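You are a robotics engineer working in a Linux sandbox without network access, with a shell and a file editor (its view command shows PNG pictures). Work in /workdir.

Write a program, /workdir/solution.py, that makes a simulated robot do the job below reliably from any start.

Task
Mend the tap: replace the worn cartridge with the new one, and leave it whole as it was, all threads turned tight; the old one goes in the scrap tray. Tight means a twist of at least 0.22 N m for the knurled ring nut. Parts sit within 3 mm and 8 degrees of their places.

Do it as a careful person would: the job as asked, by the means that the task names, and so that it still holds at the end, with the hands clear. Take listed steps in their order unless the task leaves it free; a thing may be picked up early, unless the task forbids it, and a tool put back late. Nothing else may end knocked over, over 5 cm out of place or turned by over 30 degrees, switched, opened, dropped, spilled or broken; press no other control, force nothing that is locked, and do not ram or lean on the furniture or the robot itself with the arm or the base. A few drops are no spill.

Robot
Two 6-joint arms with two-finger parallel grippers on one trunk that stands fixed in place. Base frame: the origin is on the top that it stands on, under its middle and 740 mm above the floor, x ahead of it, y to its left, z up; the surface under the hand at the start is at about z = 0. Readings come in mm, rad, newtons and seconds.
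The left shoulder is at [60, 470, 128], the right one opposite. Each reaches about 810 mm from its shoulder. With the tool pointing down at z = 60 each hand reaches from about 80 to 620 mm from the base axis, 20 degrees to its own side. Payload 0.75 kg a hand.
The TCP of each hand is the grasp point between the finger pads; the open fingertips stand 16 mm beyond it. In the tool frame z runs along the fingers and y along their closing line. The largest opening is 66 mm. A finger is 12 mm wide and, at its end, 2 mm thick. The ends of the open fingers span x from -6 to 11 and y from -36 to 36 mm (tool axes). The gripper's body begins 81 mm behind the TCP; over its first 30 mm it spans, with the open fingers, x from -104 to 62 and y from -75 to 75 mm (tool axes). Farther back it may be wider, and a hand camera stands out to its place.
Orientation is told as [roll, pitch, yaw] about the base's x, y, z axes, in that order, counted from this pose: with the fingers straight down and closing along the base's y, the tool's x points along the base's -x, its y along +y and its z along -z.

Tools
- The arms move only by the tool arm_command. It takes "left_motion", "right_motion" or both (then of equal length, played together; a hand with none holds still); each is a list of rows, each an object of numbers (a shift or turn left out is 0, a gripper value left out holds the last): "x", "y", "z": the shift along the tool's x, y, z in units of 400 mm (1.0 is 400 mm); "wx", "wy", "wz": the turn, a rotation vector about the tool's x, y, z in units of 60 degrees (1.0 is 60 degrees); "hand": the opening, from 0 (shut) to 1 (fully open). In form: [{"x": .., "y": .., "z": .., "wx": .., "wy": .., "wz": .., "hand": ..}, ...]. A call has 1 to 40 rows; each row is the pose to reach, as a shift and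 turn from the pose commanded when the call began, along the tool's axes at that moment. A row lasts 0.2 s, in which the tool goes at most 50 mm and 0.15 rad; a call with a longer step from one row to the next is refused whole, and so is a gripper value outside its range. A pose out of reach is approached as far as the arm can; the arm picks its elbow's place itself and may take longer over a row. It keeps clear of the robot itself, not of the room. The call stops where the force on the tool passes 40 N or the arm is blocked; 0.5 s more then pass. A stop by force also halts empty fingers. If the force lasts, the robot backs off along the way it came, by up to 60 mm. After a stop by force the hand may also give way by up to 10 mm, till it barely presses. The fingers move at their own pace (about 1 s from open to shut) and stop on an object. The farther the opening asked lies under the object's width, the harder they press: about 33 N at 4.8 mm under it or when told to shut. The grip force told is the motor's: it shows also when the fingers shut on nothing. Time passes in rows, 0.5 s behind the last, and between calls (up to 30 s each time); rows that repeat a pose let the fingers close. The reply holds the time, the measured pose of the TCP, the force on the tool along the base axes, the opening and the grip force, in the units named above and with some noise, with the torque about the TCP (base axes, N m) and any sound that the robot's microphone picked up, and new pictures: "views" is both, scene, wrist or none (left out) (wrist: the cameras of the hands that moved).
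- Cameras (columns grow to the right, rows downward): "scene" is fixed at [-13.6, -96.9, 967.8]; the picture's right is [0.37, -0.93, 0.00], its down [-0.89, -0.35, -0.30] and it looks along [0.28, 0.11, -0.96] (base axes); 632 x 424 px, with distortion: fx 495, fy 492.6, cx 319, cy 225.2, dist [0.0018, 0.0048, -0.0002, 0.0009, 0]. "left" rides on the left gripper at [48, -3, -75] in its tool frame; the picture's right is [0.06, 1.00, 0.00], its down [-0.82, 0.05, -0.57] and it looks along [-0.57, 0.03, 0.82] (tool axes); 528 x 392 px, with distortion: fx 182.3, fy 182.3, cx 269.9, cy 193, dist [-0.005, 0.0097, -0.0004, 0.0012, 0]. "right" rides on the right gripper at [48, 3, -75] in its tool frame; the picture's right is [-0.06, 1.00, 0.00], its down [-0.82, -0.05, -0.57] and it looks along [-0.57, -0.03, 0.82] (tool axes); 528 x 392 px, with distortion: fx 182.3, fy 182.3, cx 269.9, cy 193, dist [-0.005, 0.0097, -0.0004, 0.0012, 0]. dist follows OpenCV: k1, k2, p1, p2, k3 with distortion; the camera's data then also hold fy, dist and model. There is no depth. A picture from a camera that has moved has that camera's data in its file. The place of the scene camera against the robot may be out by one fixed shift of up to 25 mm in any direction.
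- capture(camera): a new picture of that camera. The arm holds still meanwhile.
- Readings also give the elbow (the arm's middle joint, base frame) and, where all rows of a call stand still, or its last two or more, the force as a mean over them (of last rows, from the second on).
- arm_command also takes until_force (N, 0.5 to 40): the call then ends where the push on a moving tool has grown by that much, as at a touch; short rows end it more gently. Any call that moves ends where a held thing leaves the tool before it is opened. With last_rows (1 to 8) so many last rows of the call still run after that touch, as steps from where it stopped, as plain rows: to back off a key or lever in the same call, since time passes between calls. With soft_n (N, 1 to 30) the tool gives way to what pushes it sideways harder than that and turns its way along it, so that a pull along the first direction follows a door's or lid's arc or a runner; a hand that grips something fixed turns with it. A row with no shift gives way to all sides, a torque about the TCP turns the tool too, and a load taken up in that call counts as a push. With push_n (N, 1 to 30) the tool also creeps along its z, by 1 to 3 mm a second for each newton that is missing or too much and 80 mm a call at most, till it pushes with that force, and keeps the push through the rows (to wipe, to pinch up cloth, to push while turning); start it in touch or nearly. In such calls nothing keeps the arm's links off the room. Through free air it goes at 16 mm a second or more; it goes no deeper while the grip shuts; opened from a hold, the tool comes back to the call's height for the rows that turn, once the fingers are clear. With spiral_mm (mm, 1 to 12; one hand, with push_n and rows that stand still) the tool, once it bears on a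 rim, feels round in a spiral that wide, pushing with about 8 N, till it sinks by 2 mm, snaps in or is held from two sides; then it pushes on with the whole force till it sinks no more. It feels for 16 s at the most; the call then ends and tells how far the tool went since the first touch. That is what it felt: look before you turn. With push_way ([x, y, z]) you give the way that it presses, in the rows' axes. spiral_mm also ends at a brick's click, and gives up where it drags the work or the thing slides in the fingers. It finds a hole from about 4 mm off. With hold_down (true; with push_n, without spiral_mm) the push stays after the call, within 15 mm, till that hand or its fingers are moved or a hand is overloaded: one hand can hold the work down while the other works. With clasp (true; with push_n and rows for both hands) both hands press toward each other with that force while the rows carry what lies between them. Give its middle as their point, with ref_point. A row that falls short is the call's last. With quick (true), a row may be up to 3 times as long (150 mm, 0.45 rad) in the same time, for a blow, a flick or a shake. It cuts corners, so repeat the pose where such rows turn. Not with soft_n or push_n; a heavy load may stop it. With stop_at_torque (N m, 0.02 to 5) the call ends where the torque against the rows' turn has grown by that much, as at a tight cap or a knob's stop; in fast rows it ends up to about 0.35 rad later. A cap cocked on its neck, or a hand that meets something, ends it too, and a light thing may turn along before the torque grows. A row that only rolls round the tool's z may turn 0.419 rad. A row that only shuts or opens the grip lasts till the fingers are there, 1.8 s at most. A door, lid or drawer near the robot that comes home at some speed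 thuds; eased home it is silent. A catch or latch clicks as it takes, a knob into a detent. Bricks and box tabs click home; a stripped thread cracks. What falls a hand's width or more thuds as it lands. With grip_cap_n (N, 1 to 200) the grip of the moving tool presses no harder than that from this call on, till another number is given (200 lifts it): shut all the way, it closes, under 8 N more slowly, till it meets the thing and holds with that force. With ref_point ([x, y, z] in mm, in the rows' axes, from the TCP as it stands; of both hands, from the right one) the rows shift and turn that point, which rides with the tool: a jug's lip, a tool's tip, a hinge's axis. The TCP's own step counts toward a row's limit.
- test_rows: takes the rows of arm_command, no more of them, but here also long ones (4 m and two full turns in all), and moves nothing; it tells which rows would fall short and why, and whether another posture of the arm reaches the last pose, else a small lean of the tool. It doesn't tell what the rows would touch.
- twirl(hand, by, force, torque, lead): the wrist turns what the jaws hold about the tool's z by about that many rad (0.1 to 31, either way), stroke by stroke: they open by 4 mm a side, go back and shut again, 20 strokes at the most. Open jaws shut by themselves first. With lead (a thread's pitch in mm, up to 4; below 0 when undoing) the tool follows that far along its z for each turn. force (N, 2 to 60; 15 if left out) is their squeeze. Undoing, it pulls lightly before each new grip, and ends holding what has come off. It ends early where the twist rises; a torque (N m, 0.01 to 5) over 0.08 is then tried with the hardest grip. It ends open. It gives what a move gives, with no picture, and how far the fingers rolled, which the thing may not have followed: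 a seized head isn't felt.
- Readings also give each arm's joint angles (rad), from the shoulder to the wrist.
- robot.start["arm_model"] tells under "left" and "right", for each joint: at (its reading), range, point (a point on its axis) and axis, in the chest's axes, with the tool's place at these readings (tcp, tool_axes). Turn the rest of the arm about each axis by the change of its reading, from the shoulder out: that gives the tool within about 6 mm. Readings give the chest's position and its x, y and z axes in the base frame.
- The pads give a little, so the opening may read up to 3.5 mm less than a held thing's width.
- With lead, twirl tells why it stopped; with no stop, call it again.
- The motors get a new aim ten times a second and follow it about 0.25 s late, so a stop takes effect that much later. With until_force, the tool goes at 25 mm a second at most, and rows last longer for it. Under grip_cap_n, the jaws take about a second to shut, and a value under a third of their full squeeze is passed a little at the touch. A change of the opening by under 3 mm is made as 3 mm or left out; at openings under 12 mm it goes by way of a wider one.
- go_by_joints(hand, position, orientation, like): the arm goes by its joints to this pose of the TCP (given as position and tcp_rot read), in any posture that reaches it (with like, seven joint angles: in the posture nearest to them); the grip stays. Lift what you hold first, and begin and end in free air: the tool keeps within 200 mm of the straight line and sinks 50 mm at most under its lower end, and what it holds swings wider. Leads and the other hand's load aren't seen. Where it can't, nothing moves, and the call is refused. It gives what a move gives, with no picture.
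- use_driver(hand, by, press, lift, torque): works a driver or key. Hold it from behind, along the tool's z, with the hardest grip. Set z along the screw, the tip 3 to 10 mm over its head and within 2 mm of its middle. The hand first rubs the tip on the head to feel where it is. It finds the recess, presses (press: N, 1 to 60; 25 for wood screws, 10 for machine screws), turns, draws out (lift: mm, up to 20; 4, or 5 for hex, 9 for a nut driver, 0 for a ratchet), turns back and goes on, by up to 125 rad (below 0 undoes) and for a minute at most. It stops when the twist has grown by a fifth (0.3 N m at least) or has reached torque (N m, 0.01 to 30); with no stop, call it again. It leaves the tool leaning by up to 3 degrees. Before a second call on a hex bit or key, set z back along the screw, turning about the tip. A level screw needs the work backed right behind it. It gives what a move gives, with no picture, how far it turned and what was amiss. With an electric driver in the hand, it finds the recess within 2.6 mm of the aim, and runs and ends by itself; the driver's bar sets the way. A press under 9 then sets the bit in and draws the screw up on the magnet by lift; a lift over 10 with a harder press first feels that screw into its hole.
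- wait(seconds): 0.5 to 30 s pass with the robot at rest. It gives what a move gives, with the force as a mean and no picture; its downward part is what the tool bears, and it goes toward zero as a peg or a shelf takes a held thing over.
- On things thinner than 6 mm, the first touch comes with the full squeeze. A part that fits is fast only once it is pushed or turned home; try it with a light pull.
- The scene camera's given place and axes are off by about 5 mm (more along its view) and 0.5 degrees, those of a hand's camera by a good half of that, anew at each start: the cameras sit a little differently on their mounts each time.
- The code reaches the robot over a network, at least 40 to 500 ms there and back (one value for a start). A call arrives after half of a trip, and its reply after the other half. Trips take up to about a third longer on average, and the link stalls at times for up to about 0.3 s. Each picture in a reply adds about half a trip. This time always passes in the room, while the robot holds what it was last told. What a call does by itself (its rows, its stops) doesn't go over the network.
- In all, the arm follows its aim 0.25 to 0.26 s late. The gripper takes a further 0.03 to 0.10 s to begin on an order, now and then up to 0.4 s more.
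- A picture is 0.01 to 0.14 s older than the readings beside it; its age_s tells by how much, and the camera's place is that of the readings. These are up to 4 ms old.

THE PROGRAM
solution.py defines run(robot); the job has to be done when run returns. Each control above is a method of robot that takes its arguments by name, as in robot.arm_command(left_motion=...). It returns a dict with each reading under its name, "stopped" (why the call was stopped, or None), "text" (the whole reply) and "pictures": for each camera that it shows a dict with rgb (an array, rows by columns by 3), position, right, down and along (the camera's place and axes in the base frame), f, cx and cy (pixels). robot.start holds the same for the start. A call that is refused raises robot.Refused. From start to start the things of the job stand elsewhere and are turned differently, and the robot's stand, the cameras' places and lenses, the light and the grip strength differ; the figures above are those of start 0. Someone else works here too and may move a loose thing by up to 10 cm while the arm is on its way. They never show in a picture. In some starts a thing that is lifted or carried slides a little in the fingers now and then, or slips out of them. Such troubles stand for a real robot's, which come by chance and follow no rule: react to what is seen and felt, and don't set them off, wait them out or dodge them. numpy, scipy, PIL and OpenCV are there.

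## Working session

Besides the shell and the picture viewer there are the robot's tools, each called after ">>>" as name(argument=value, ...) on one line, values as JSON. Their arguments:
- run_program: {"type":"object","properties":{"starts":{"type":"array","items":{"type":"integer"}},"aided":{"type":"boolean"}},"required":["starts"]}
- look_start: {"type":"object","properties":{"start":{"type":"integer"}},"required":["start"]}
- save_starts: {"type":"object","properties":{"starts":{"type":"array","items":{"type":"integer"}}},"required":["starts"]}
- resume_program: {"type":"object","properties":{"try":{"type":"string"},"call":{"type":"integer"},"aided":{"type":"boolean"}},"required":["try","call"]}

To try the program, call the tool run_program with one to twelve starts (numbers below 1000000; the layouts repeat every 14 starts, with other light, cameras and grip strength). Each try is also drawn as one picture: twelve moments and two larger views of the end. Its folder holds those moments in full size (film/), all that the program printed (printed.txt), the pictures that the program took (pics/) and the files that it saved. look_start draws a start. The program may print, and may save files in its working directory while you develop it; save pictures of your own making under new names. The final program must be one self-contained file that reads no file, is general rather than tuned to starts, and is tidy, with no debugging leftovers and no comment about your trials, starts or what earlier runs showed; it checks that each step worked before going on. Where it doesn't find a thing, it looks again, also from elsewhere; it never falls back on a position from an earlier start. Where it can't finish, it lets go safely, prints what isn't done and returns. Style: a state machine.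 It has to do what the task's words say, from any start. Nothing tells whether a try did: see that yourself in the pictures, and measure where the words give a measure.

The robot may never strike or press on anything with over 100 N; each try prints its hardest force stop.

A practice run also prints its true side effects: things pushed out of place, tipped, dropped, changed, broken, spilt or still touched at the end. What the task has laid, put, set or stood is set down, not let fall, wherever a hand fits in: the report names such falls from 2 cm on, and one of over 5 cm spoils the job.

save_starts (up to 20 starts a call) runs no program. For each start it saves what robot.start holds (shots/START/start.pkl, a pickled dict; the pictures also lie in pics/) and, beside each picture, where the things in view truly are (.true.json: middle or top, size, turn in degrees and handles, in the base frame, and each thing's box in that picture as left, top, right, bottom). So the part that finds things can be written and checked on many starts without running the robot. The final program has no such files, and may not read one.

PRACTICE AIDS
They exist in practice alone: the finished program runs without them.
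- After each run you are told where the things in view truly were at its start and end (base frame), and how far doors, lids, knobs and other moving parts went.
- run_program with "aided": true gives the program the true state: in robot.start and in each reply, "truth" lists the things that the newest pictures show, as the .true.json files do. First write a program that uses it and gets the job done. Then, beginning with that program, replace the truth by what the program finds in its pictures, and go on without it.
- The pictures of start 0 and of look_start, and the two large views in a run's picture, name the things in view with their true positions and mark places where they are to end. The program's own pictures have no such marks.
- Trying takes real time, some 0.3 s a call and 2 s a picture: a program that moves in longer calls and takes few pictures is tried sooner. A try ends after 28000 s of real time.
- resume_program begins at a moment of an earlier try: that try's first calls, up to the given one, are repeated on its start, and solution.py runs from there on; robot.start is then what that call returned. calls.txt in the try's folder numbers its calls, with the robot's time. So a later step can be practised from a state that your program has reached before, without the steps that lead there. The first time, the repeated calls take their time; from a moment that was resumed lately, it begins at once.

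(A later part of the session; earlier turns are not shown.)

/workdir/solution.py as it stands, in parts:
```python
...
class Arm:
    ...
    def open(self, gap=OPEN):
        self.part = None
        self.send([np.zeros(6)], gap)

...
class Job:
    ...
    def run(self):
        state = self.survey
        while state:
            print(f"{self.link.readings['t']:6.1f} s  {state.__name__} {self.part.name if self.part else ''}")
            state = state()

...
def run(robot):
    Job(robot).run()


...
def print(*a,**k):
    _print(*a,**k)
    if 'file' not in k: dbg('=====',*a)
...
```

```bash
cd /workdir; rm -f .gitignore; wc -l src/*.py tail.py; cat runs/014_start0/debug.txt | cut -c1-260
```

```text
  165 src/a_geom.py
  199 src/b_edges.py
   85 src/c_shapes.py
  155 src/d_sight.py
  264 src/e_arm.py
  108 src/f_bench.py
  372 src/g_job.py
   58 tail.py
 1406 total
=====    0.0 s  survey 
1 3.5 go<stand_aside<survey l 14 [ 52.9 233.5  -7.4] 90  | [221.6 329.7 301.5] -90  F [ 4.  -2.5  3. ] Tz 0.01 gap 66.0  
      truth [('new cartr', [325.0, 1.0, 31.0], 120.0, 0), ('chrome sh', [215.0, 50.0, 99.0], -90.0, 0), ('tap lever', [215.0, 18.0, 137.0], -90.0, 0)]
2 6.6 go<stand_aside<survey r 13 [  93.4 -166.2   -7.9] -90  | [ 221.8 -326.5  301. ] 90  F [4.  4.8 3. ] Tz 0.0 gap 66.0  
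      truth [('new cartr', [325.0, 1.0, 31.0], 120.0, 0), ('chrome sh', [215.0, 50.0, 99.0], -90.0, 0), ('tap lever', [215.0, 18.0, 137.0], -90.0, 0)]
3 capture {'camera': 'scene'} scene_view<survey
      truth [('new cartr', [325.0, 1.0, 31.0], 120.0, 0), ('chrome sh', [215.0, 50.0, 99.0], -90.0, 0), ('tap lever', [215.0, 18.0, 137.0], -90.0, 0)]
4 7.5 look<survey l 1 [0. 0. 0.] 0  | [220.6 330.7 301.2] -90  F [ 2.  -3.4  2.9] Tz 0.01 gap 66.0  
      truth [('new cartr', [325.0, 1.0, 31.0], 120.0, 0), ('chrome sh', [215.0, 50.0, 99.0], -90.0, 0), ('tap lever', [215.0, 18.0, 137.0], -90.0, 0)]
5 8.3 look<survey r 1 [0. 0. 0.] 0  | [ 221.3 -327.4  300.5] 90  F [3.5 3.4 3.8] Tz -0.01 gap 66.0  
      truth [('new cartr', [325.0, 1.0, 31.0], 120.0, 0), ('chrome sh', [215.0, 50.0, 99.0], -90.0, 0), ('tap lever', [215.0, 18.0, 137.0], -90.0, 0)]
       fit_tap_afresh [] [201.5  42.8   5.2] lean [0.8 1.3] yaw -91.3 share [0.98, 0.23, 0.91, 0.9] 326 rise 0 score 0.0
       fit_tap_afresh [] [187.3  21.4 -26. ] lean [1.8 4.5] yaw -86.3 share [1.0, 0.57, 0.79, 0.86] 290 rise 0 score 0.0
6 13.4 go<survey l 15 [-287.7  -18.3   43.7] -89  | [204.3  44.5 257.8] -1  F [-4.2 10.  -5.7] Tz 0.01 gap 66.0  
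      truth [('new cartr', [325.0, 1.0, 31.0], 120.0, 0), ('chrome sh', [215.0, 50.0, 99.0], -90.0, 0), ('tap lever', [215.0, 18.0, 137.0], -90.0, 0)]
7 14.2 look<survey l 1 [0. 0. 0.] 0  | [204.3  44.3 258. ] -1  F [-2.9  8.7 -4.6] Tz -0.05 gap 66.0  
      truth [('new cartr', [325.0, 1.0, 31.0], 120.0, 0), ('chrome sh', [215.0, 50.0, 99.0], -90.0, 0), ('tap lever', [215.0, 18.0, 137.0], -90.0, 0)]
       fit_tap_afresh [] [208.8  51.2   0.8] lean [ 1.4 -0. ] yaw -91.2 share [0.98, 0.09, 0.79, 0.78] 285 rise 0 score 0.0
8 16.7 go<survey l 6 [-10.4   6.5  42.1] -33  | [215.4  46.5 207.8] 31 tcp@tap [  4.2  -4.2 207.8] [-1.1 -0.4] F [  3.6 -13.2   3.7] Tz -0.02 gap 66.0  
      truth [('new cartr', [325.0, 1.0, 31.0], 120.0, 0), ('chrome sh', [215.0, 50.0, 99.0], -90.0, 0), ('tap lever', [215.0, 18.0, 137.0], -90.0, 0)]
9 17.4 look<survey l 1 [0. 0. 0.] 0  | [215.4  46.6 207.9] 31 tcp@tap [  4.1  -4.2 207.9] [-1.1 -0.4] F [  4.9 -12.2   2.9] Tz -0.02 gap 66.0  
      truth [('new cartr', [325.0, 1.0, 31.0], 120.0, 0), ('chrome sh', [215.0, 50.0, 99.0], -90.0, 0), ('tap lever', [215.0, 18.0, 137.0], -90.0, 0)]
10 19.4 go<survey l 6 [-6.   1.9 -6. ] 30  | [221.2  52.6 214.4] 2 tcp@tap [ -0.7   0.8 214.4] [0. 0.] F [ 3.3 -8.9  1.3] Tz 0.02 gap 66.0  
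      truth [('new cartr', [325.0, 1.0, 31.0], 120.0, 0), ('chrome sh', [215.0, 50.0, 99.0], -90.0, 0), ('tap lever', [215.0, 18.0, 137.0], -90.0, 0)]
11 20.1 look<survey l 1 [0. 0. 0.] 0  | [221.6  52.3 214.4] 1 tcp@tap [ -0.4   1.2 214.4] [ 0.2 -0.1] F [  3.7 -11.3   2.5] Tz -0.01 gap 66.0  
      truth [('new cartr', [325.0, 1.0, 31.0], 120.0, 0), ('chrome sh', [215.0, 50.0, 99.0], -90.0, 0), ('tap lever', [215.0, 18.0, 137.0], -90.0, 0)]
12 23.5 go<survey l 13 [ 1.3 -0.3 -0.2] 92  | [221.3  54.7 215.3] -90 tcp@tap [ -2.8   1.4 215.3] [-0.3  0.2] F [-1.2  3.4 -5.2] Tz 0.0 gap 66.0  
      truth [('new cartr', [325.0, 1.0, 31.0], 120.0, 0), ('chrome sh', [215.0, 50.0, 99.0], -90.0, 0), ('tap lever', [215.0, 18.0, 137.0], -90.0, 0)]
13 24.2 look<survey l 1 [0. 0. 0.] 0  | [221.2  54.7 215.5] -90 tcp@tap [ -2.8   1.3 215.5] [-0.3  0.2] F [-0.8  2.9 -4.1] Tz -0.01 gap 66.0  
      truth [('new cartr', [325.0, 1.0, 31.0], 120.0, 0), ('chrome sh', [215.0, 50.0, 99.0], -90.0, 0), ('tap lever', [215.0, 18.0, 137.0], -90.0, 0)]
       fit_tap_afresh [] [201.5  42.8   5.2] lean [0.8 1.3] yaw -91.3 share [0.98, 0.23, 0.91, 0.9] 326 rise 0 score 0.0
       fit_tap_afresh [] [187.3  21.4 -26. ] lean [1.8 4.5] yaw -86.3 share [1.0, 0.57, 0.79, 0.86] 290 rise 0 score 0.0
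       find_standing ['new cartridge'] [328.    0.8   6.1] lean [-0.4  0.1] yaw -0.0 share [0.89] 152 rise 0 score 0.67
       find_standing ['new cartridge'] [325.8  13.9   9.9] lean [-0.1  0. ] yaw 0.1 share [0.81] 140 rise 0 score 0.65
       find_standing ['new cartridge'] [324.5 -14.7   6. ] lean [-0. -0.] yaw -0.0 share [0.56] 140 rise 0 score 0.53
=====   24.2 s  choose 
=====   24.2 s  take_off lever
14 30.6 go<travel<view_tap<take_off l 6 [-2.6 -0.9 30.3] 0  | [220.3  50.9 190.3] -90 tcp@tap [  1.4   1.2 190.3] [0.8 0.3] F [ 2.5 -5.5  3.8] Tz 0.0 gap 66.0  
      truth [('new cartr', [325.0, 1.0, 31.0], 120.0, 0), ('chrome sh', [215.0, 50.0, 99.0], -90.0, 0), ('tap lever', [215.0, 18.0, 137.0], -90.0, 0)]
15 31.4 look<view_tap<take_off l 1 [0. 0. 0.] 0  | [220.3  50.9 190.1] -90 tcp@tap [  1.4   1.2 190.1] [0.8 0.3] F [ 1.4 -5.5  2.9] Tz 0.03 gap 66.0  
      truth [('new cartr', [325.0, 1.0, 31.0], 120.0, 0), ('chrome sh', [215.0, 50.0, 99.0], -90.0, 0), ('tap lever', [215.0, 18.0, 137.0], -90.0, 0)]
       sight_tap [] [219.1  52.6   0.7] lean [-0.1 -0. ] yaw -89.6 share [0.96, 0.0, 0.9] 111 rise 0 score 0.0
       fit_on_tap ['lever'] [218.9  52.6 124.1] lean [-0.1 -0.2] yaw -89.3 share [0.86] 162 rise -0.64 score 0.0
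       sight_tap [] [219.2  52.6   0.4] lean [-0.1 -0. ] yaw -89.4 share [0.93, 0.0, 0.83, 0.86] 273 rise 0 score 0.0
       fit_on_tap ['lever'] [218.9  52.7 124.2] lean [-0.2 -0.3] yaw -89.3 share [0.89] 162 rise -0.15 score 0.0
16 32.9 go<take_hold<take_off l 3 [ 1.  -0.8 37.9] -1  | [218.4  50.1 156.8] -90 tcp@tap [  2.4  -0.4 156.4] [0.3 0. ] F [ 1.5 -1.1  4.1] Tz -0.01 gap 66.0  
      truth [('new cartr', [325.0, 1.0, 31.0], 120.0, 0), ('chrome sh', [215.0, 50.0, 99.0], -90.0, 0), ('tap lever', [215.0, 18.0, 137.0], -90.0, 0)]
17 33.8 step<settle<take_hold<take_off l 2 [ 1.4  2.  16.3] -1  | [218.3  52.4 141.1] -89 tcp@tap [  0.2  -0.6 140.8] [-0.4  0.1] F [ 0.7 -0.8  3.6] Tz 0.01 gap 66.0  
      truth [('new cartr', [325.0, 1.0, 31.0], 120.0, 0), ('chrome sh', [215.0, 50.0, 99.0], -90.0, 0), ('tap lever', [215.0, 18.0, 137.0], -90.0, 0)]
18 34.6 step<settle<take_hold<take_off l 1 [-1.8  1.1 -2.9] 0  | [218.   51.5 139.3] -89 tcp@tap [  1.1  -0.9 138.9] [-0.8 -0.1] F [-2.8  7.1 -2.4] Tz -0.03 gap 66.0  
      truth [('new cartr', [325.0, 1.0, 31.0], 120.0, 0), ('chrome sh', [215.0, 50.0, 99.0], -90.0, 0), ('tap lever', [215.0, 18.0, 137.0], -90.0, 0)]
19 35.5 step<settle<take_hold<take_off l 2 [ -0.1   0.5 -10.8] 0  | [217.8  51.  140.4] -89 tcp@tap [  1.5  -1.1 140. ] [-0.6 -0.2] F [ 2.  -5.2 -1.3] Tz 0.02 gap 66.0  
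      truth [('new cartr', [325.0, 1.0, 31.0], 120.0, 0), ('chrome sh', [215.0, 50.0, 99.0], -90.0, 0), ('tap lever', [215.0, 18.0, 137.0], -90.0, 0)]
20 36.3 step<settle<take_hold<take_off l 1 [-0.1  1.9 -2.8] 0  | [218.5  50.5 142.7] -89 tcp@tap [  2.   -0.4 142.3] [-0.2 -0.1] F [ 1.  -4.5 -1.9] Tz 0.01 gap 66.0  
      truth [('new cartr', [325.0, 1.0, 31.0], 120.0, 0), ('chrome sh', [215.0, 50.0, 99.0], -90.0, 0), ('tap lever', [215.0, 18.0, 137.0], -90.0, 0)]
21 37.9 close_on<take_hold<take_off l 1 [0. 0. 0.] 0  | [219.   50.7 142.9] -90 tcp@tap [  1.8   0.1 142.5] [-0.2 -0.1] F [-0.5 -0.9 -2.5] Tz 0.04 gap 41.2  
      truth [('new cartr', [325.0, 1.0, 31.0], 120.0, 0), ('chrome sh', [215.0, 50.0, 99.0], -90.0, 0), ('tap lever', [215.0, 18.0, 137.0], -90.0, 0)]
=====   37.9 s  lift_off lever
22 39.1 step<slide_to<lift_off l 3 [ -0.2  -1.6 -10.4] 0  | [218.9  51.7 145.4] -90 part@tap [ -1.2   0.  126.4] [0.5 0. ] F [ -1.5   3.5 -21.1] Tz 0.02 gap 41.2  
      truth [('new cartr', [325.0, 1.0, 31.0], 120.0, 0), ('chrome sh', [215.0, 50.0, 99.0], -90.0, 0), ('tap lever', [215.0, 18.0, 137.0], -90.0, 0)]
23 40.2 step<slide_to<lift_off l 3 [ -1.   -0.3 -10. ] 0  | [219.1  51.4 158.9] -90 part@tap [ -0.8   0.2 139.8] [0.2 0.2] F [-0.8  0.8 -6.8] Tz 0.03 gap 41.2  heard: pop
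      truth [('new cartr', [325.0, 1.0, 31.0], 120.0, 0), ('chrome sh', [215.0, 50.0, 99.0], -90.0, 0), ('tap lever', [215.0, 18.0, 150.0], -90.0, 0)]
24 41.6 step<slide_to<lift_off l 4 [ -2.1  -1.2 -13.4] 0  | [219.8  50.3 174.9] -90 part@tap [  0.7   1.  155.8] [-0.8 -0.1] F [ 0.5 -2.2 -5.5] Tz 0.02 gap 41.2  
      truth [('new cartr', [325.0, 1.0, 31.0], 120.0, 0), ('chrome sh', [215.0, 50.0, 99.0], -90.0, 0), ('tap lever', [216.0, 17.0, 166.0], -90.0, 1)]
25 43.0 step<slide_to<lift_off l 4 [ 1.9 -1.2 12.9] 0  | [219.8  51.2 175. ] -90 part@tap [ -0.5   1.2 155.9] [-0.3 -0.5] F [-2.5  8.  -3.6] Tz 0.02 gap 41.2  
      truth [('new cartr', [325.0, 1.0, 31.0], 120.0, 0), ('chrome sh', [215.0, 50.0, 99.0], -90.0, 0), ('tap lever', [216.0, 18.0, 166.0], -90.0, 1)]
26 43.9 step<slide_to<lift_off l 2 [-0.3 -0.3  4.8] 0  | [218.1  50.2 172.6] -90 part@tap [  0.5  -0.7 153.5] [-0.3 -0.2] F [-0.6  1.   1.1] Tz -0.03 gap 41.2  
      truth [('new cartr', [325.0, 1.0, 31.0], 120.0, 0), ('chrome sh', [215.0, 50.0, 99.0], -90.0, 0), ('tap lever', [214.0, 17.0, 164.0], -90.0, 1)]
=====   43.9 s  deliver lever
=====   43.9 s  park lever
===== all last):
  File "solution.py", line 1402, in run
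    _JOB[0]=Job(_Proxy(robot));_JOB[0].run()
                               ~~~~~~~~~~~^^
  File "solution.py", line 1012, in run
    state = state()
  File "solution.py", line 1239, in park
    self.travel(pose(60 * UP) @ frame @ inverse(arm.grasp))
    ~~~~~~~~~~~^^^^^^^^^^^^^^^^^^^^^^^^^^^^^^^^^^^^^^^^^^^^
  File "solution.py", line 1017, in travel
    self.arm.go(*self.bench.route(self.arm, goal, but), pace=30 if self.arm.part else 45)
                 ~~~~~~~~~~~~~~~~^^^^^^^^^^^^^^^^^^^^^
  File "solution.py", line 953, in route
    raise Trouble("there is no free way for the hand")
<run_path>.Trouble: there is no free way for the hand

===== cpu 8
```

```bash
cd /workdir; cat > replay.py <<'E'
import pickle,sys,glob,os
import numpy as np
class End(BaseException): pass
class Fake:
    class Refused(Exception): pass
    def __init__(s,d):
        s.log,s.fits=pickle.load(open(d+'/log.pkl','rb'));s.start=s.log[0][2];s.i=0
    def __getattr__(s,name):
        def f(**k):
            s.i+=1
            if s.i>=len(s.log): raise End()
            n,k0,rep=s.log[s.i]
            if n!=name: raise End()
            if isinstance(rep,str): raise s.Refused(rep)
            return rep
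        return f
def load(d,src=None):
    "replays run d through its own program (or src); returns globals, job"
    G={'__name__':'x'};code=open(src or d+'/solution.py').read().split('# ==== dev tail')[0];exec(compile(code,'sol','exec'),G)
    r=Fake(d);job=G['Job'](r)
    try: job.run()
    except End: print('replay ended at call',r.i)
    except Exception as e:
        import traceback;traceback.print_exc();G['tb']=sys.exc_info()[2]
    return G,job,r
def frames(G):
    tb=G['tb'];out=[]
    while tb: out.append(tb.tb_frame.f_locals);tb=tb.tb_next
    return out
E
cat > t6.py <<'E'
from replay import *
np.set_printoptions(precision=1,suppress=True,linewidth=200)
G,job,r=load('runs/014_start0');L=frames(G)[-1]
print(L['goal'],L['most']);
for a in L['stops']: print(a[:3,3],G['yaw_of_hand'](a),[ (round(G['clearance'](G['carry'](a,L['points']),p[None]),0)) for p in L['posts'][:4]])
E
python3 t6.py 2>&1 | tail -12
```

```text
  24.2 s  take_off lever
  37.9 s  lift_off lever
  43.9 s  deliver lever
  43.9 s  park lever
[[  1.   -0.2   0.   83.2]
 [ -0.2  -1.    0.  115.3]
 [ -0.   -0.   -1.   78.7]
 [  0.    0.    0.    1. ]] -2.370492504286556
[218.1  50.2 317.5] -1.5629523678697985 [np.float64(249.0), np.float64(124.0), np.float64(258.0), np.float64(304.0)]
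[174.7  71.2 318.7] -2.1245966571186097 [np.float64(250.0), np.float64(40.0), np.float64(242.0), np.float64(312.0)]
[126.5  94.4 318.7] -2.7644009383333983 [np.float64(250.0), np.float64(28.0), np.float64(219.0), np.float64(336.0)]
[ 83.2 115.3 318.7] 2.9271187584857317 [np.float64(250.0), np.float64(28.0), np.float64(200.0), np.float64(383.0)]
```

```bash
cd /workdir; ls; wc -l src/*.py; cat build.sh; cat tail.py; cat src/a_geom.py src/b_edges.py
```

```text
__pycache__
an1.py
an2.py
an3.py
an4.py
ba0.py
ba1.pkl
ba1.py
ba2.py
ba3.py
ba4.py
build.sh
cal_all.pkl
dev.py
fing.py
lib.py
mont.py
pics
replay.py
runs
shots
solution.py
src
start0
t1.py
t2.py
t3.py
t4.py
t5.py
t6.py
tail.py
v
  165 src/a_geom.py
  199 src/b_edges.py
   85 src/c_shapes.py
  155 src/d_sight.py
  264 src/e_arm.py
  108 src/f_bench.py
  372 src/g_job.py
 1348 total
#!/bin/bash
cd /workdir
if [ "$1" = final ]; then cat src/*.py > solution.py; else cat src/*.py tail.py > solution.py; fi
python3 -m py_compile solution.py


# ==== dev tail
import pickle as _pk, time as _tm, traceback as _tb, sys as _sys
np.set_printoptions(precision=1, suppress=True, linewidth=220)
_LOG=[];_N=[0];_TRUTH={};_DBG=open('debug.txt','w')
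def dbg(*a): print(*a,file=_DBG,flush=True)
_print=print
def print(*a,**k):
    _print(*a,**k)
    if 'file' not in k: dbg('=====',*a)
class _Proxy:
    def __init__(s,r): s.r=r;s.start=r.start;s.Refused=r.Refused;_LOG.append(('start',None,r.start))
    def __getattr__(s,name):
        def f(**k):
            _N[0]+=1
            try: rep=getattr(s.r,name)(**k)
            except s.r.Refused as e:
                dbg(_N[0],'REFUSED',e);_LOG.append((name,k,str(e)));raise
            _LOG.append((name,k,rep))
            for t in rep.get('truth') or []:
                if 'centre' in t:_TRUTH[t['name']]=t
            fr=_sys._getframe(2);who=[]
            while fr and fr.f_code.co_name!='run': who.append(fr.f_code.co_name);fr=fr.f_back
            who='<'.join(w for w in who if w not in('send','follow'))
            if name=='arm_command':
                h='left' if 'left_motion' in k else 'right';row=k[h+'_motion'][-1];arm=[a for a in _JOB[0].arms if a.side==h][0]
                p=np.array(rep[h+'_position']);old=arm.link.readings;arm.link.readings={**old,**rep};T=arm.tool;ld=''
                tap=_JOB[0].bench.tap
                if tap is not None and norm(T[:2,3]-tap[:2,3])<25:
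                    X=inverse(tap)@(T@arm.grasp if arm.part else T);ld=f"{'part' if arm.part else 'tcp'}@tap {X[:3,3]} {X[:2,2]/DEG}"
                arm.link.readings=old
                extra=[l for l in rep['text'].split('\n') if not l.startswith(('left','right','chest','t:'))]
                dbg(_N[0],rep['t'],who,h[0],len(k[h+'_motion']),np.array([row['x'],row['y'],row['z']])*400,round(row['wz']*60),{a:b for a,b in k.items() if 'motion' not in a and a not in('views','push_way')} or '','|',T[:3,3],round(yaw_of_hand(T)/DEG),ld,'F',np.array(rep[h+'_contact_force']),'Tz',rep[h+'_wrist_torque'][2],'gap',rep[h+'_finger_gap'],rep['stopped'] or '',' '.join(extra)[:300])
            else: dbg(_N[0],name,k,who)
            if rep.get('truth'): dbg('      truth',[(t['name'][:9],t['centre'],t['yaw'],t['tilt']) for t in rep['truth'] if 'centre' in t and 'leaf' not in t['name'] and 'tray' not in t['name']])
            return rep
        return f
_JOB=[None]
def _wrap_fit(obj,name):
    old=getattr(obj,name) if obj else globals()[name]
    def f(*a,**k):
        r=old(*a,**k);view=[x for x in a if isinstance(x,View)][0];part=[x.name for x in a if isinstance(x,Part)]
        if r is None: dbg('      ',name,part,'None');return r
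        rel=inverse(view.tool)@r.pose if name=='find_held' else r.pose
        dbg('      ',name,part,rel[:3,3],'lean',rel[:2,2]/DEG,'yaw',round(heading(rel[:3,0])/DEG,1),'share',[round(r.share(l),2) for l in sorted(set(r.edges.label))],len(r.edges),'rise',round(getattr(r,'rise',0),2),'score',round(float(getattr(r,'score',0)),2))
        _FITS.append((_N[0],name,r.edges.points,r.frame,r.good));return r
    setattr(obj,name,f) if obj else globals().__setitem__(name,f)
_FITS=[]
for _o,_n in((None,'find_held'),(None,'find_standing'),(None,'fit_tap_afresh'),(Job,'sight_tap'),(Job,'fit_on_tap')):_wrap_fit(_o,_n)
def run(robot):
    t0=_tm.process_time()
    try:
        _JOB[0]=Job(_Proxy(robot));_JOB[0].run()
    except Exception:
        print(_tb.format_exc()[-700:])
    finally:
        _pk.dump((_LOG,_FITS),open('log.pkl','wb'));print('cpu',round(_tm.process_time()-t0))
"""Replace the cartridge of a mixer tap with a two-armed robot.

The hand cameras do the measuring: edges of known shapes (the fingers, the tap's foot plate, the round
parts) are fitted to the pictures, which tells how far the arm's readings are from the truth and where
things are.  A state machine takes the tap apart, swaps the cartridge and builds the tap up again, and
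checks every step by sight and by feel.  Lengths are in mm, angles in rad, poses are 4 x 4 matrices.
"""
import cv2
import numpy as np
from scipy import ndimage
from scipy.optimize import least_squares
from scipy.spatial.transform import Rotation

DEG = np.pi / 180
UP = np.array([0.0, 0.0, 1.0])
FINGERS_DOWN = np.diag([-1.0, 1.0, -1.0])


# ---------------------------------------------------------------- geometry

def turn(vector):
    return cv2.Rodrigues(np.asarray(vector, float))[0]


def turn_of(matrix):
    return Rotation.from_matrix(matrix).as_rotvec()


def pose(position=(0, 0, 0), rotation=None):
    out = np.eye(4)
    out[:3, 3] = position
    if rotation is not None:
        out[:3, :3] = rotation
    return out


def nudge(x):
    """The pose made of a shift x[:3] and a rotation vector x[3:]."""
    return pose(x[:3], turn(x[3:]))


def gap_between(start, goal):
    """The shift and turn, along the outer axes, that take one pose to the other."""
    return np.r_[goal[:3, 3] - start[:3, 3], turn_of(goal[:3, :3] @ start[:3, :3].T)]


def moved(start, x):
    """The pose after a shift and a turn about its own origin, along the outer axes."""
    return pose(start[:3, 3] + x[:3], turn(x[3:]) @ start[:3, :3])


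def carry(frame, points):
    return np.asarray(points, float) @ frame[:3, :3].T + frame[:3, 3]


def inverse(frame):
    return pose(-frame[:3, :3].T @ frame[:3, 3], frame[:3, :3].T)


def norm(v):
    return float(np.linalg.norm(v))


def wrap(angle):
    return (angle + np.pi) % (2 * np.pi) - np.pi


def heading(v):
    return float(np.arctan2(v[1], v[0]))


def along(angle):
    return np.array([np.cos(angle), np.sin(angle), 0.0])


def upright(position, yaw=0.0):
    return pose(position, turn(yaw * UP))


def hand_down(position, yaw):
    """A tool pose with the fingers straight down and the camera looking towards yaw."""
    return pose(position, turn(yaw * UP) @ FINGERS_DOWN)


def yaw_of_hand(tool):
    return heading(-tool[:3, 0])


def lean_of(frame):
    return float(np.arccos(np.clip(abs(frame[2, 2]), 0, 1)))


# ---------------------------------------------------------------- pictures

def tones_of(rgb):
    """Greenness, warmth and brightness of each pixel on a log scale, counted from those of the green table."""
    red, green, blue = np.log(cv2.GaussianBlur(rgb, (0, 0), 0.9) + 6).transpose(2, 0, 1)
    tones = np.dstack([green - (red + blue) / 2, red - blue, (red + green + blue) / 3])
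    some = tones[::3, ::3].reshape(-1, 3)
    some = some[(some[:, 2] > 3.4) & (np.abs(some[:, 1]) < 0.5) & (some[:, 0] > 0.1)]
    return tones - (np.median(some, 0) if len(some) > 300 else np.float32([0.2, 0.05, 4.8]))


def likeness(tones, colour):
    """How well tones match a colour given as the lowest and highest tones that it has: 0 to 1."""
    low, high = np.float32(colour)
    return np.exp(-((np.maximum(np.maximum(low - tones, tones - high), 0) / np.float32([0.05, 0.12, 0.2])) ** 2).sum(-1))


TABLE = (-0.05, -0.2, -1.1), (0.3, 0.3, 0.9)
SLATE = (-0.3, -0.3, -1.5), (-0.15, 0.2, 0.4)
CHROME = (-0.4, -0.3, -2.0), (-0.15, 0.4, 1.5)
BRASS = (-0.35, 0.5, -1.8), (0.5, 2.2, 1.2)
BROWN = (-0.35, 0.05, -1.8), (-0.13, 0.8, 0.9)
BLUE = (-0.6, -2.5, -2.2), (0.1, -0.7, 0.5)
RED = (-1.5, 0.9, -2.2), (-0.5, 2.8, 0.5)


class Picture:
    """One camera picture, its lens and its stated place."""

    def __init__(self, data):
        self.rgb = np.asarray(data["rgb"], np.float32)
        self.height, self.width = self.rgb.shape[:2]
        self.focal = np.array([data["f"], data.get("fy", data["f"])], float)
        self.centre = np.array([data["cx"], data["cy"]], float) - 0.5
        self.dist = np.asarray(data.get("dist", np.zeros(5)), float)
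        u, _, vt = np.linalg.svd(np.array([data["right"], data["down"], data["along"]], float).T)
        self.place = pose(data["position"], u @ vt)
        self.smooth = cv2.GaussianBlur(self.rgb, (0, 0), 0.6)
        self.tones = tones_of(self.rgb)

    def project(self, points):
        """Pixels of points given in the camera's frame."""
        z = np.maximum(points[..., 2], 1.0)
        x, y = np.clip(points[..., 0] / z, -3, 3), np.clip(points[..., 1] / z, -3, 3)
        k1, k2, p1, p2, k3 = self.dist
        r2 = x * x + y * y
        radial = 1 + r2 * (k1 + r2 * (k2 + r2 * k3))
        u = x * radial + 2 * p1 * x * y + p2 * (r2 + 2 * x * x)
        v = y * radial + 2 * p2 * x * y + p1 * (r2 + 2 * y * y)
        return np.stack([u, v], -1) * self.focal + self.centre

    def rays(self, pixels):
        matrix = np.array([[self.focal[0], 0, self.centre[0]], [0, self.focal[1], self.centre[1]], [0, 0, 1]])
        flat = cv2.undistortPoints(np.asarray(pixels, float).reshape(-1, 1, 2), matrix, self.dist)[:, 0]
        return np.c_[flat, np.ones(len(flat))]

    def on_level(self, place, pixels, z):
        """Where the rays through these pixels meet the level z, for a camera at place."""
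        rays = self.rays(pixels) @ place[:3, :3].T
        return place[:3, 3] + rays * ((z - place[2, 3]) / np.minimum(rays[:, 2], -1e-3))[:, None]

    def holds(self, pixels, margin=2):
        u, v = pixels[..., 0], pixels[..., 1]
        return (u > margin) & (v > margin) & (u < self.width - 1 - margin) & (v < self.height - 1 - margin)


def sample(image, pixels):
    """Bilinear values of an image at an array of pixels."""
    flat = np.asarray(pixels, np.float32).reshape(-1, 2)
    rows = -(-len(flat) // 1024)
    grid = np.resize(flat, (rows, 1024, 2))
    values = cv2.remap(image, grid, None, cv2.INTER_LINEAR, borderMode=cv2.BORDER_REPLICATE)
    return values.reshape((rows * 1024,) + image.shape[2:])[:len(flat)].reshape(pixels.shape[:-1] + image.shape[2:])


# ---------------------------------------------------------------- fitting edges

ANY = (0.0, 0.0, 0.0)
BRIGHTER = (0.3, 0.5, 0.2)
GREENER = (-1.0, 2.0, -1.0)


class Edges:
    """Points on the edges of a shape, each with its direction and the colour change that is expected
    on crossing it from left to right in the picture's sense (ANY if that is not known)."""

    def __init__(self, points, tangents, change=ANY, label=0):
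        self.points = np.asarray(points, float).reshape(-1, 3)
        self.tangents = np.array(np.broadcast_to(tangents, self.points.shape), float)
        self.change = np.array(np.broadcast_to(change, self.points.shape), float)
        self.label = np.array(np.broadcast_to(label, len(self.points)))

    def __add__(self, other):
        return Edges(*(np.concatenate([getattr(self, key), getattr(other, key)])
                       for key in ("points", "tangents", "change", "label")))

    def __getitem__(self, keep):
        return Edges(self.points[keep], self.tangents[keep], self.change[keep], self.label[keep])

    def __len__(self):
        return len(self.points)

    def seen(self, picture, frame):
        """Pixels and unit normals of the points, for the shape at frame in the camera's axes."""
        pixels = picture.project(carry(frame, self.points))
        ahead = picture.project(carry(frame, self.points + 0.1 * self.tangents)) - pixels
        ahead /= np.linalg.norm(ahead, axis=1)[:, None] + 1e-9
        return pixels, np.c_[ahead[:, 1], -ahead[:, 0]]


def line(a, b, count, change=ANY, label=0, span=(0.06, 0.94)):
    a, b = np.asarray(a, float), np.asarray(b, float)
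    return Edges(a + np.linspace(*span, count)[:, None] * (b - a), (b - a) / norm(b - a), change, label)


def ring(radius, z, count=48, change=ANY, label=0):
    a = np.linspace(0, 2 * np.pi, count, endpoint=False)
    return Edges(np.c_[radius * np.cos(a), radius * np.sin(a), np.full(count, z)],
                 np.c_[np.sin(a), -np.cos(a), np.zeros(count)], change, label)


def hidden(points, eye, solids):
    """Which points are hidden from the eye, or nearly, by upright cylinders (x, y, radius, bottom, top)."""
    out = np.zeros(len(points), bool)
    way = eye - points
    rise = np.where(np.abs(way[:, 2]) < 1e-6, 1e-6, way[:, 2])
    length = np.linalg.norm(way, axis=1)
    for x, y, radius, bottom, top in solids:
        flat = points[:, :2] - (x, y)
        a, b = (bottom + 0.8 - points[:, 2]) / rise, (top - 0.8 - points[:, 2]) / rise
        first, last = np.maximum(np.minimum(a, b), 0), np.minimum(np.maximum(a, b), 1)
        t = np.clip(-(flat * way[:, :2]).sum(1) / ((way[:, :2] ** 2).sum(1) + 1e-9), first, last)
        margin = np.clip(0.06 * t * length - 1.5, -0.8, 2.5)
        out |= (last > first) & (np.linalg.norm(flat + t[:, None] * way[:, :2], axis=1) < radius + margin)
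    return out


def contrast(picture, pixels, normals, change, half=0.6):
    """How strongly the picture changes across the edge points, in the way that is expected."""
    step = sample(picture.smooth, pixels + half * normals) - sample(picture.smooth, pixels - half * normals)
    return np.where(change.any(-1), (step * change).sum(-1), np.sqrt((step ** 2).mean(-1)))


def find_edges(picture, pixels, normals, change, reach):
    """The offset along each normal to the best edge within reach, and that edge's strength."""
    offsets = np.arange(-reach - 1, reach + 1.01, 0.25)
    profile = contrast(picture, pixels[:, None] + normals[:, None] * offsets[:, None], normals[:, None],
                       change[:, None])
    peak = np.zeros_like(profile, bool)
    peak[:, 1:-1] = (profile[:, 1:-1] >= profile[:, :-2]) & (profile[:, 1:-1] >= profile[:, 2:])
    merit = np.where(peak & (np.abs(offsets) <= reach), profile, 0) * np.exp(-0.7 * (offsets / reach) ** 2)
    best = merit.argmax(1)
    strength = np.where(merit.max(1) > 0, profile[np.arange(len(best)), best], 0)
    weight = np.maximum(profile - 0.7 * strength[:, None], 0) * (np.abs(offsets - offsets[best][:, None]) <= 1)
    return (weight * offsets).sum(1) / (weight.sum(1) + 1e-9), strength


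class Fit:
    """The result of fit_edges: the pose and, for each label, the share of points that lie on an edge."""

    def __init__(self, frame, x, edges, good):
        self.frame, self.x, self.edges, self.good = frame, x, edges, good

    def share(self, *labels):
        chosen = np.isin(self.edges.label, labels) if labels else np.ones(len(self.good), bool)
        return float(self.good[chosen].mean()) if chosen.sum() >= 5 else 0.0

    def count(self, *labels):
        return int((self.good & np.isin(self.edges.label, labels)).sum())


def fit_edges(picture, frame_of, edges_of, spread, x=None, reaches=(4, 2.5, 1.5, 1.5), faint=3.0):
    """Finds the parameters x at which the shape's edges lie on the picture's.

    frame_of(x) is the shape's pose in the camera's axes, edges_of(pose) are its edges in view, and
    spread tells how far from zero each parameter is expected to be."""
    spread = np.asarray(spread, float)
    x = np.zeros(len(spread)) if x is None else np.array(x, float)
    for reach in reaches:
        edges = edges_of(frame_of(x))
        if len(edges) < 8:
            return Fit(frame_of(x), x, edges, np.zeros(len(edges), bool))
        pixels, normals = edges.seen(picture, frame_of(x))
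        offset, strength = find_edges(picture, pixels, normals, edges.change, reach)
        targets = pixels + normals * offset[:, None]
        trust = np.clip(strength / faint - 1, 0, 1)

        def misses(y):
            return ((picture.project(carry(frame_of(y), edges.points)) - targets) * normals).sum(1)

        for width in (reach, reach / 2, reach / 3):
            miss = misses(x)
            slope = np.array([misses(x + 1e-3 * step) - miss for step in np.diag(spread)]).T / 1e-3
            weight = trust / (1 + (miss / width) ** 2) ** 2 / 0.7 ** 2
            x -= spread * np.linalg.solve(slope.T * weight @ slope + np.eye(len(x)),
                                          slope.T @ (weight * miss) + x / spread)
    return Fit(frame_of(x), x, edges, (trust > 0.3) & (np.abs(misses(x)) < 0.9))


def merits(picture, edges, frames, half=1.5, enough=25.0):
    """How well the edges match the picture at each of many poses."""
    frames = np.asarray(frames)
    axes = frames[:, :3, :3].transpose(0, 2, 1)
    points = edges.points @ axes + frames[:, None, :3, 3]
    pixels = picture.project(points)
    ahead = picture.project(points + 0.1 * edges.tangents @ axes) - pixels
    ahead /= np.linalg.norm(ahead, axis=-1, keepdims=True) + 1e-9
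    normals = np.stack([ahead[..., 1], -ahead[..., 0]], -1)
    values = contrast(picture, pixels, normals, edges.change[None], half)
    return (np.tanh(values / enough) * picture.holds(pixels)).mean(1)


def grid(*axes):
    return np.stack(np.meshgrid(*axes, indexing="ij"), -1).reshape(-1, len(axes))


def steps(limit, size):
    return np.arange(-round(limit / size), round(limit / size) + 1) * size


def shifted(frame, shifts):
    """Many copies of a pose, shifted along the outer axes."""
    frames = np.repeat(frame[None], len(shifts), 0)
    frames[:, :3, 3] += shifts
    return frames


# ---------------------------------------------------------------- the fingers

OPEN = 66.0
# Corners of a finger's outline in the tool frame; y counts outwards from the gripping face.
FINGER = np.array([[22.9, 13.6, -39.7], [8.9, 0.0, 15.1], [-1.4, 0.0, 15.2], [-13.3, 0.0, -56.3]])


def finger_corners(gap, side):
    return (FINGER + [0, gap / 2, 0]) * [1, side, 1]


def finger_edges(gap):
    edges = None
    for side in (-1, 1):
        outer, tip_near, tip_far, root = finger_corners(gap, side)
        change = -side * np.array(BRIGHTER)
        for piece in (line(outer, tip_near, 20, change, span=(0.2, 0.95)),
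                      line(tip_near, tip_far, 5, change, span=(0.25, 0.75)),
                      line(tip_far, root, 30, change, span=(0.03, 0.8))):
            edges = piece if edges is None else edges + piece
    return edges


def fit_mount(picture, stated, gap):
    """The camera's true pose on the hand, from the outline of the open fingers; None if it isn't seen."""
    edges = finger_edges(gap)
    shifts = grid(steps(9, 1.5), steps(9, 1.5), steps(14, 2))
    frames = shifted(inverse(stated), -shifts @ stated[:3, :3])
    start = shifts[merits(picture, edges, frames, 3.0).argmax()]
    fit = fit_edges(picture, lambda x: inverse(moved(stated, x)), lambda frame: edges,
                    [3, 3, 5] + [0.4 * DEG] * 3, np.r_[start, 0, 0, 0], (6, 4, 2.5, 1.5))
    return inverse(fit.frame) if fit.share() > 0.75 else None


def behind_fingers(picture, mount, gap, pixels, margin=3):
    """Which pixels the fingers cover, or lie too close to them."""
    out = np.zeros(len(pixels), bool)
    for side in (-1, 1):
        corners = picture.project(carry(inverse(mount), finger_corners(gap, side)))
        inside = np.ones(len(pixels), bool)
        for a, b in zip(corners, corners[1:]):
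            normal = np.array([b[1] - a[1], a[0] - b[0]]) / norm(b - a)
            inside &= -side * (pixels - a) @ normal < margin
        out |= inside
    return out
```

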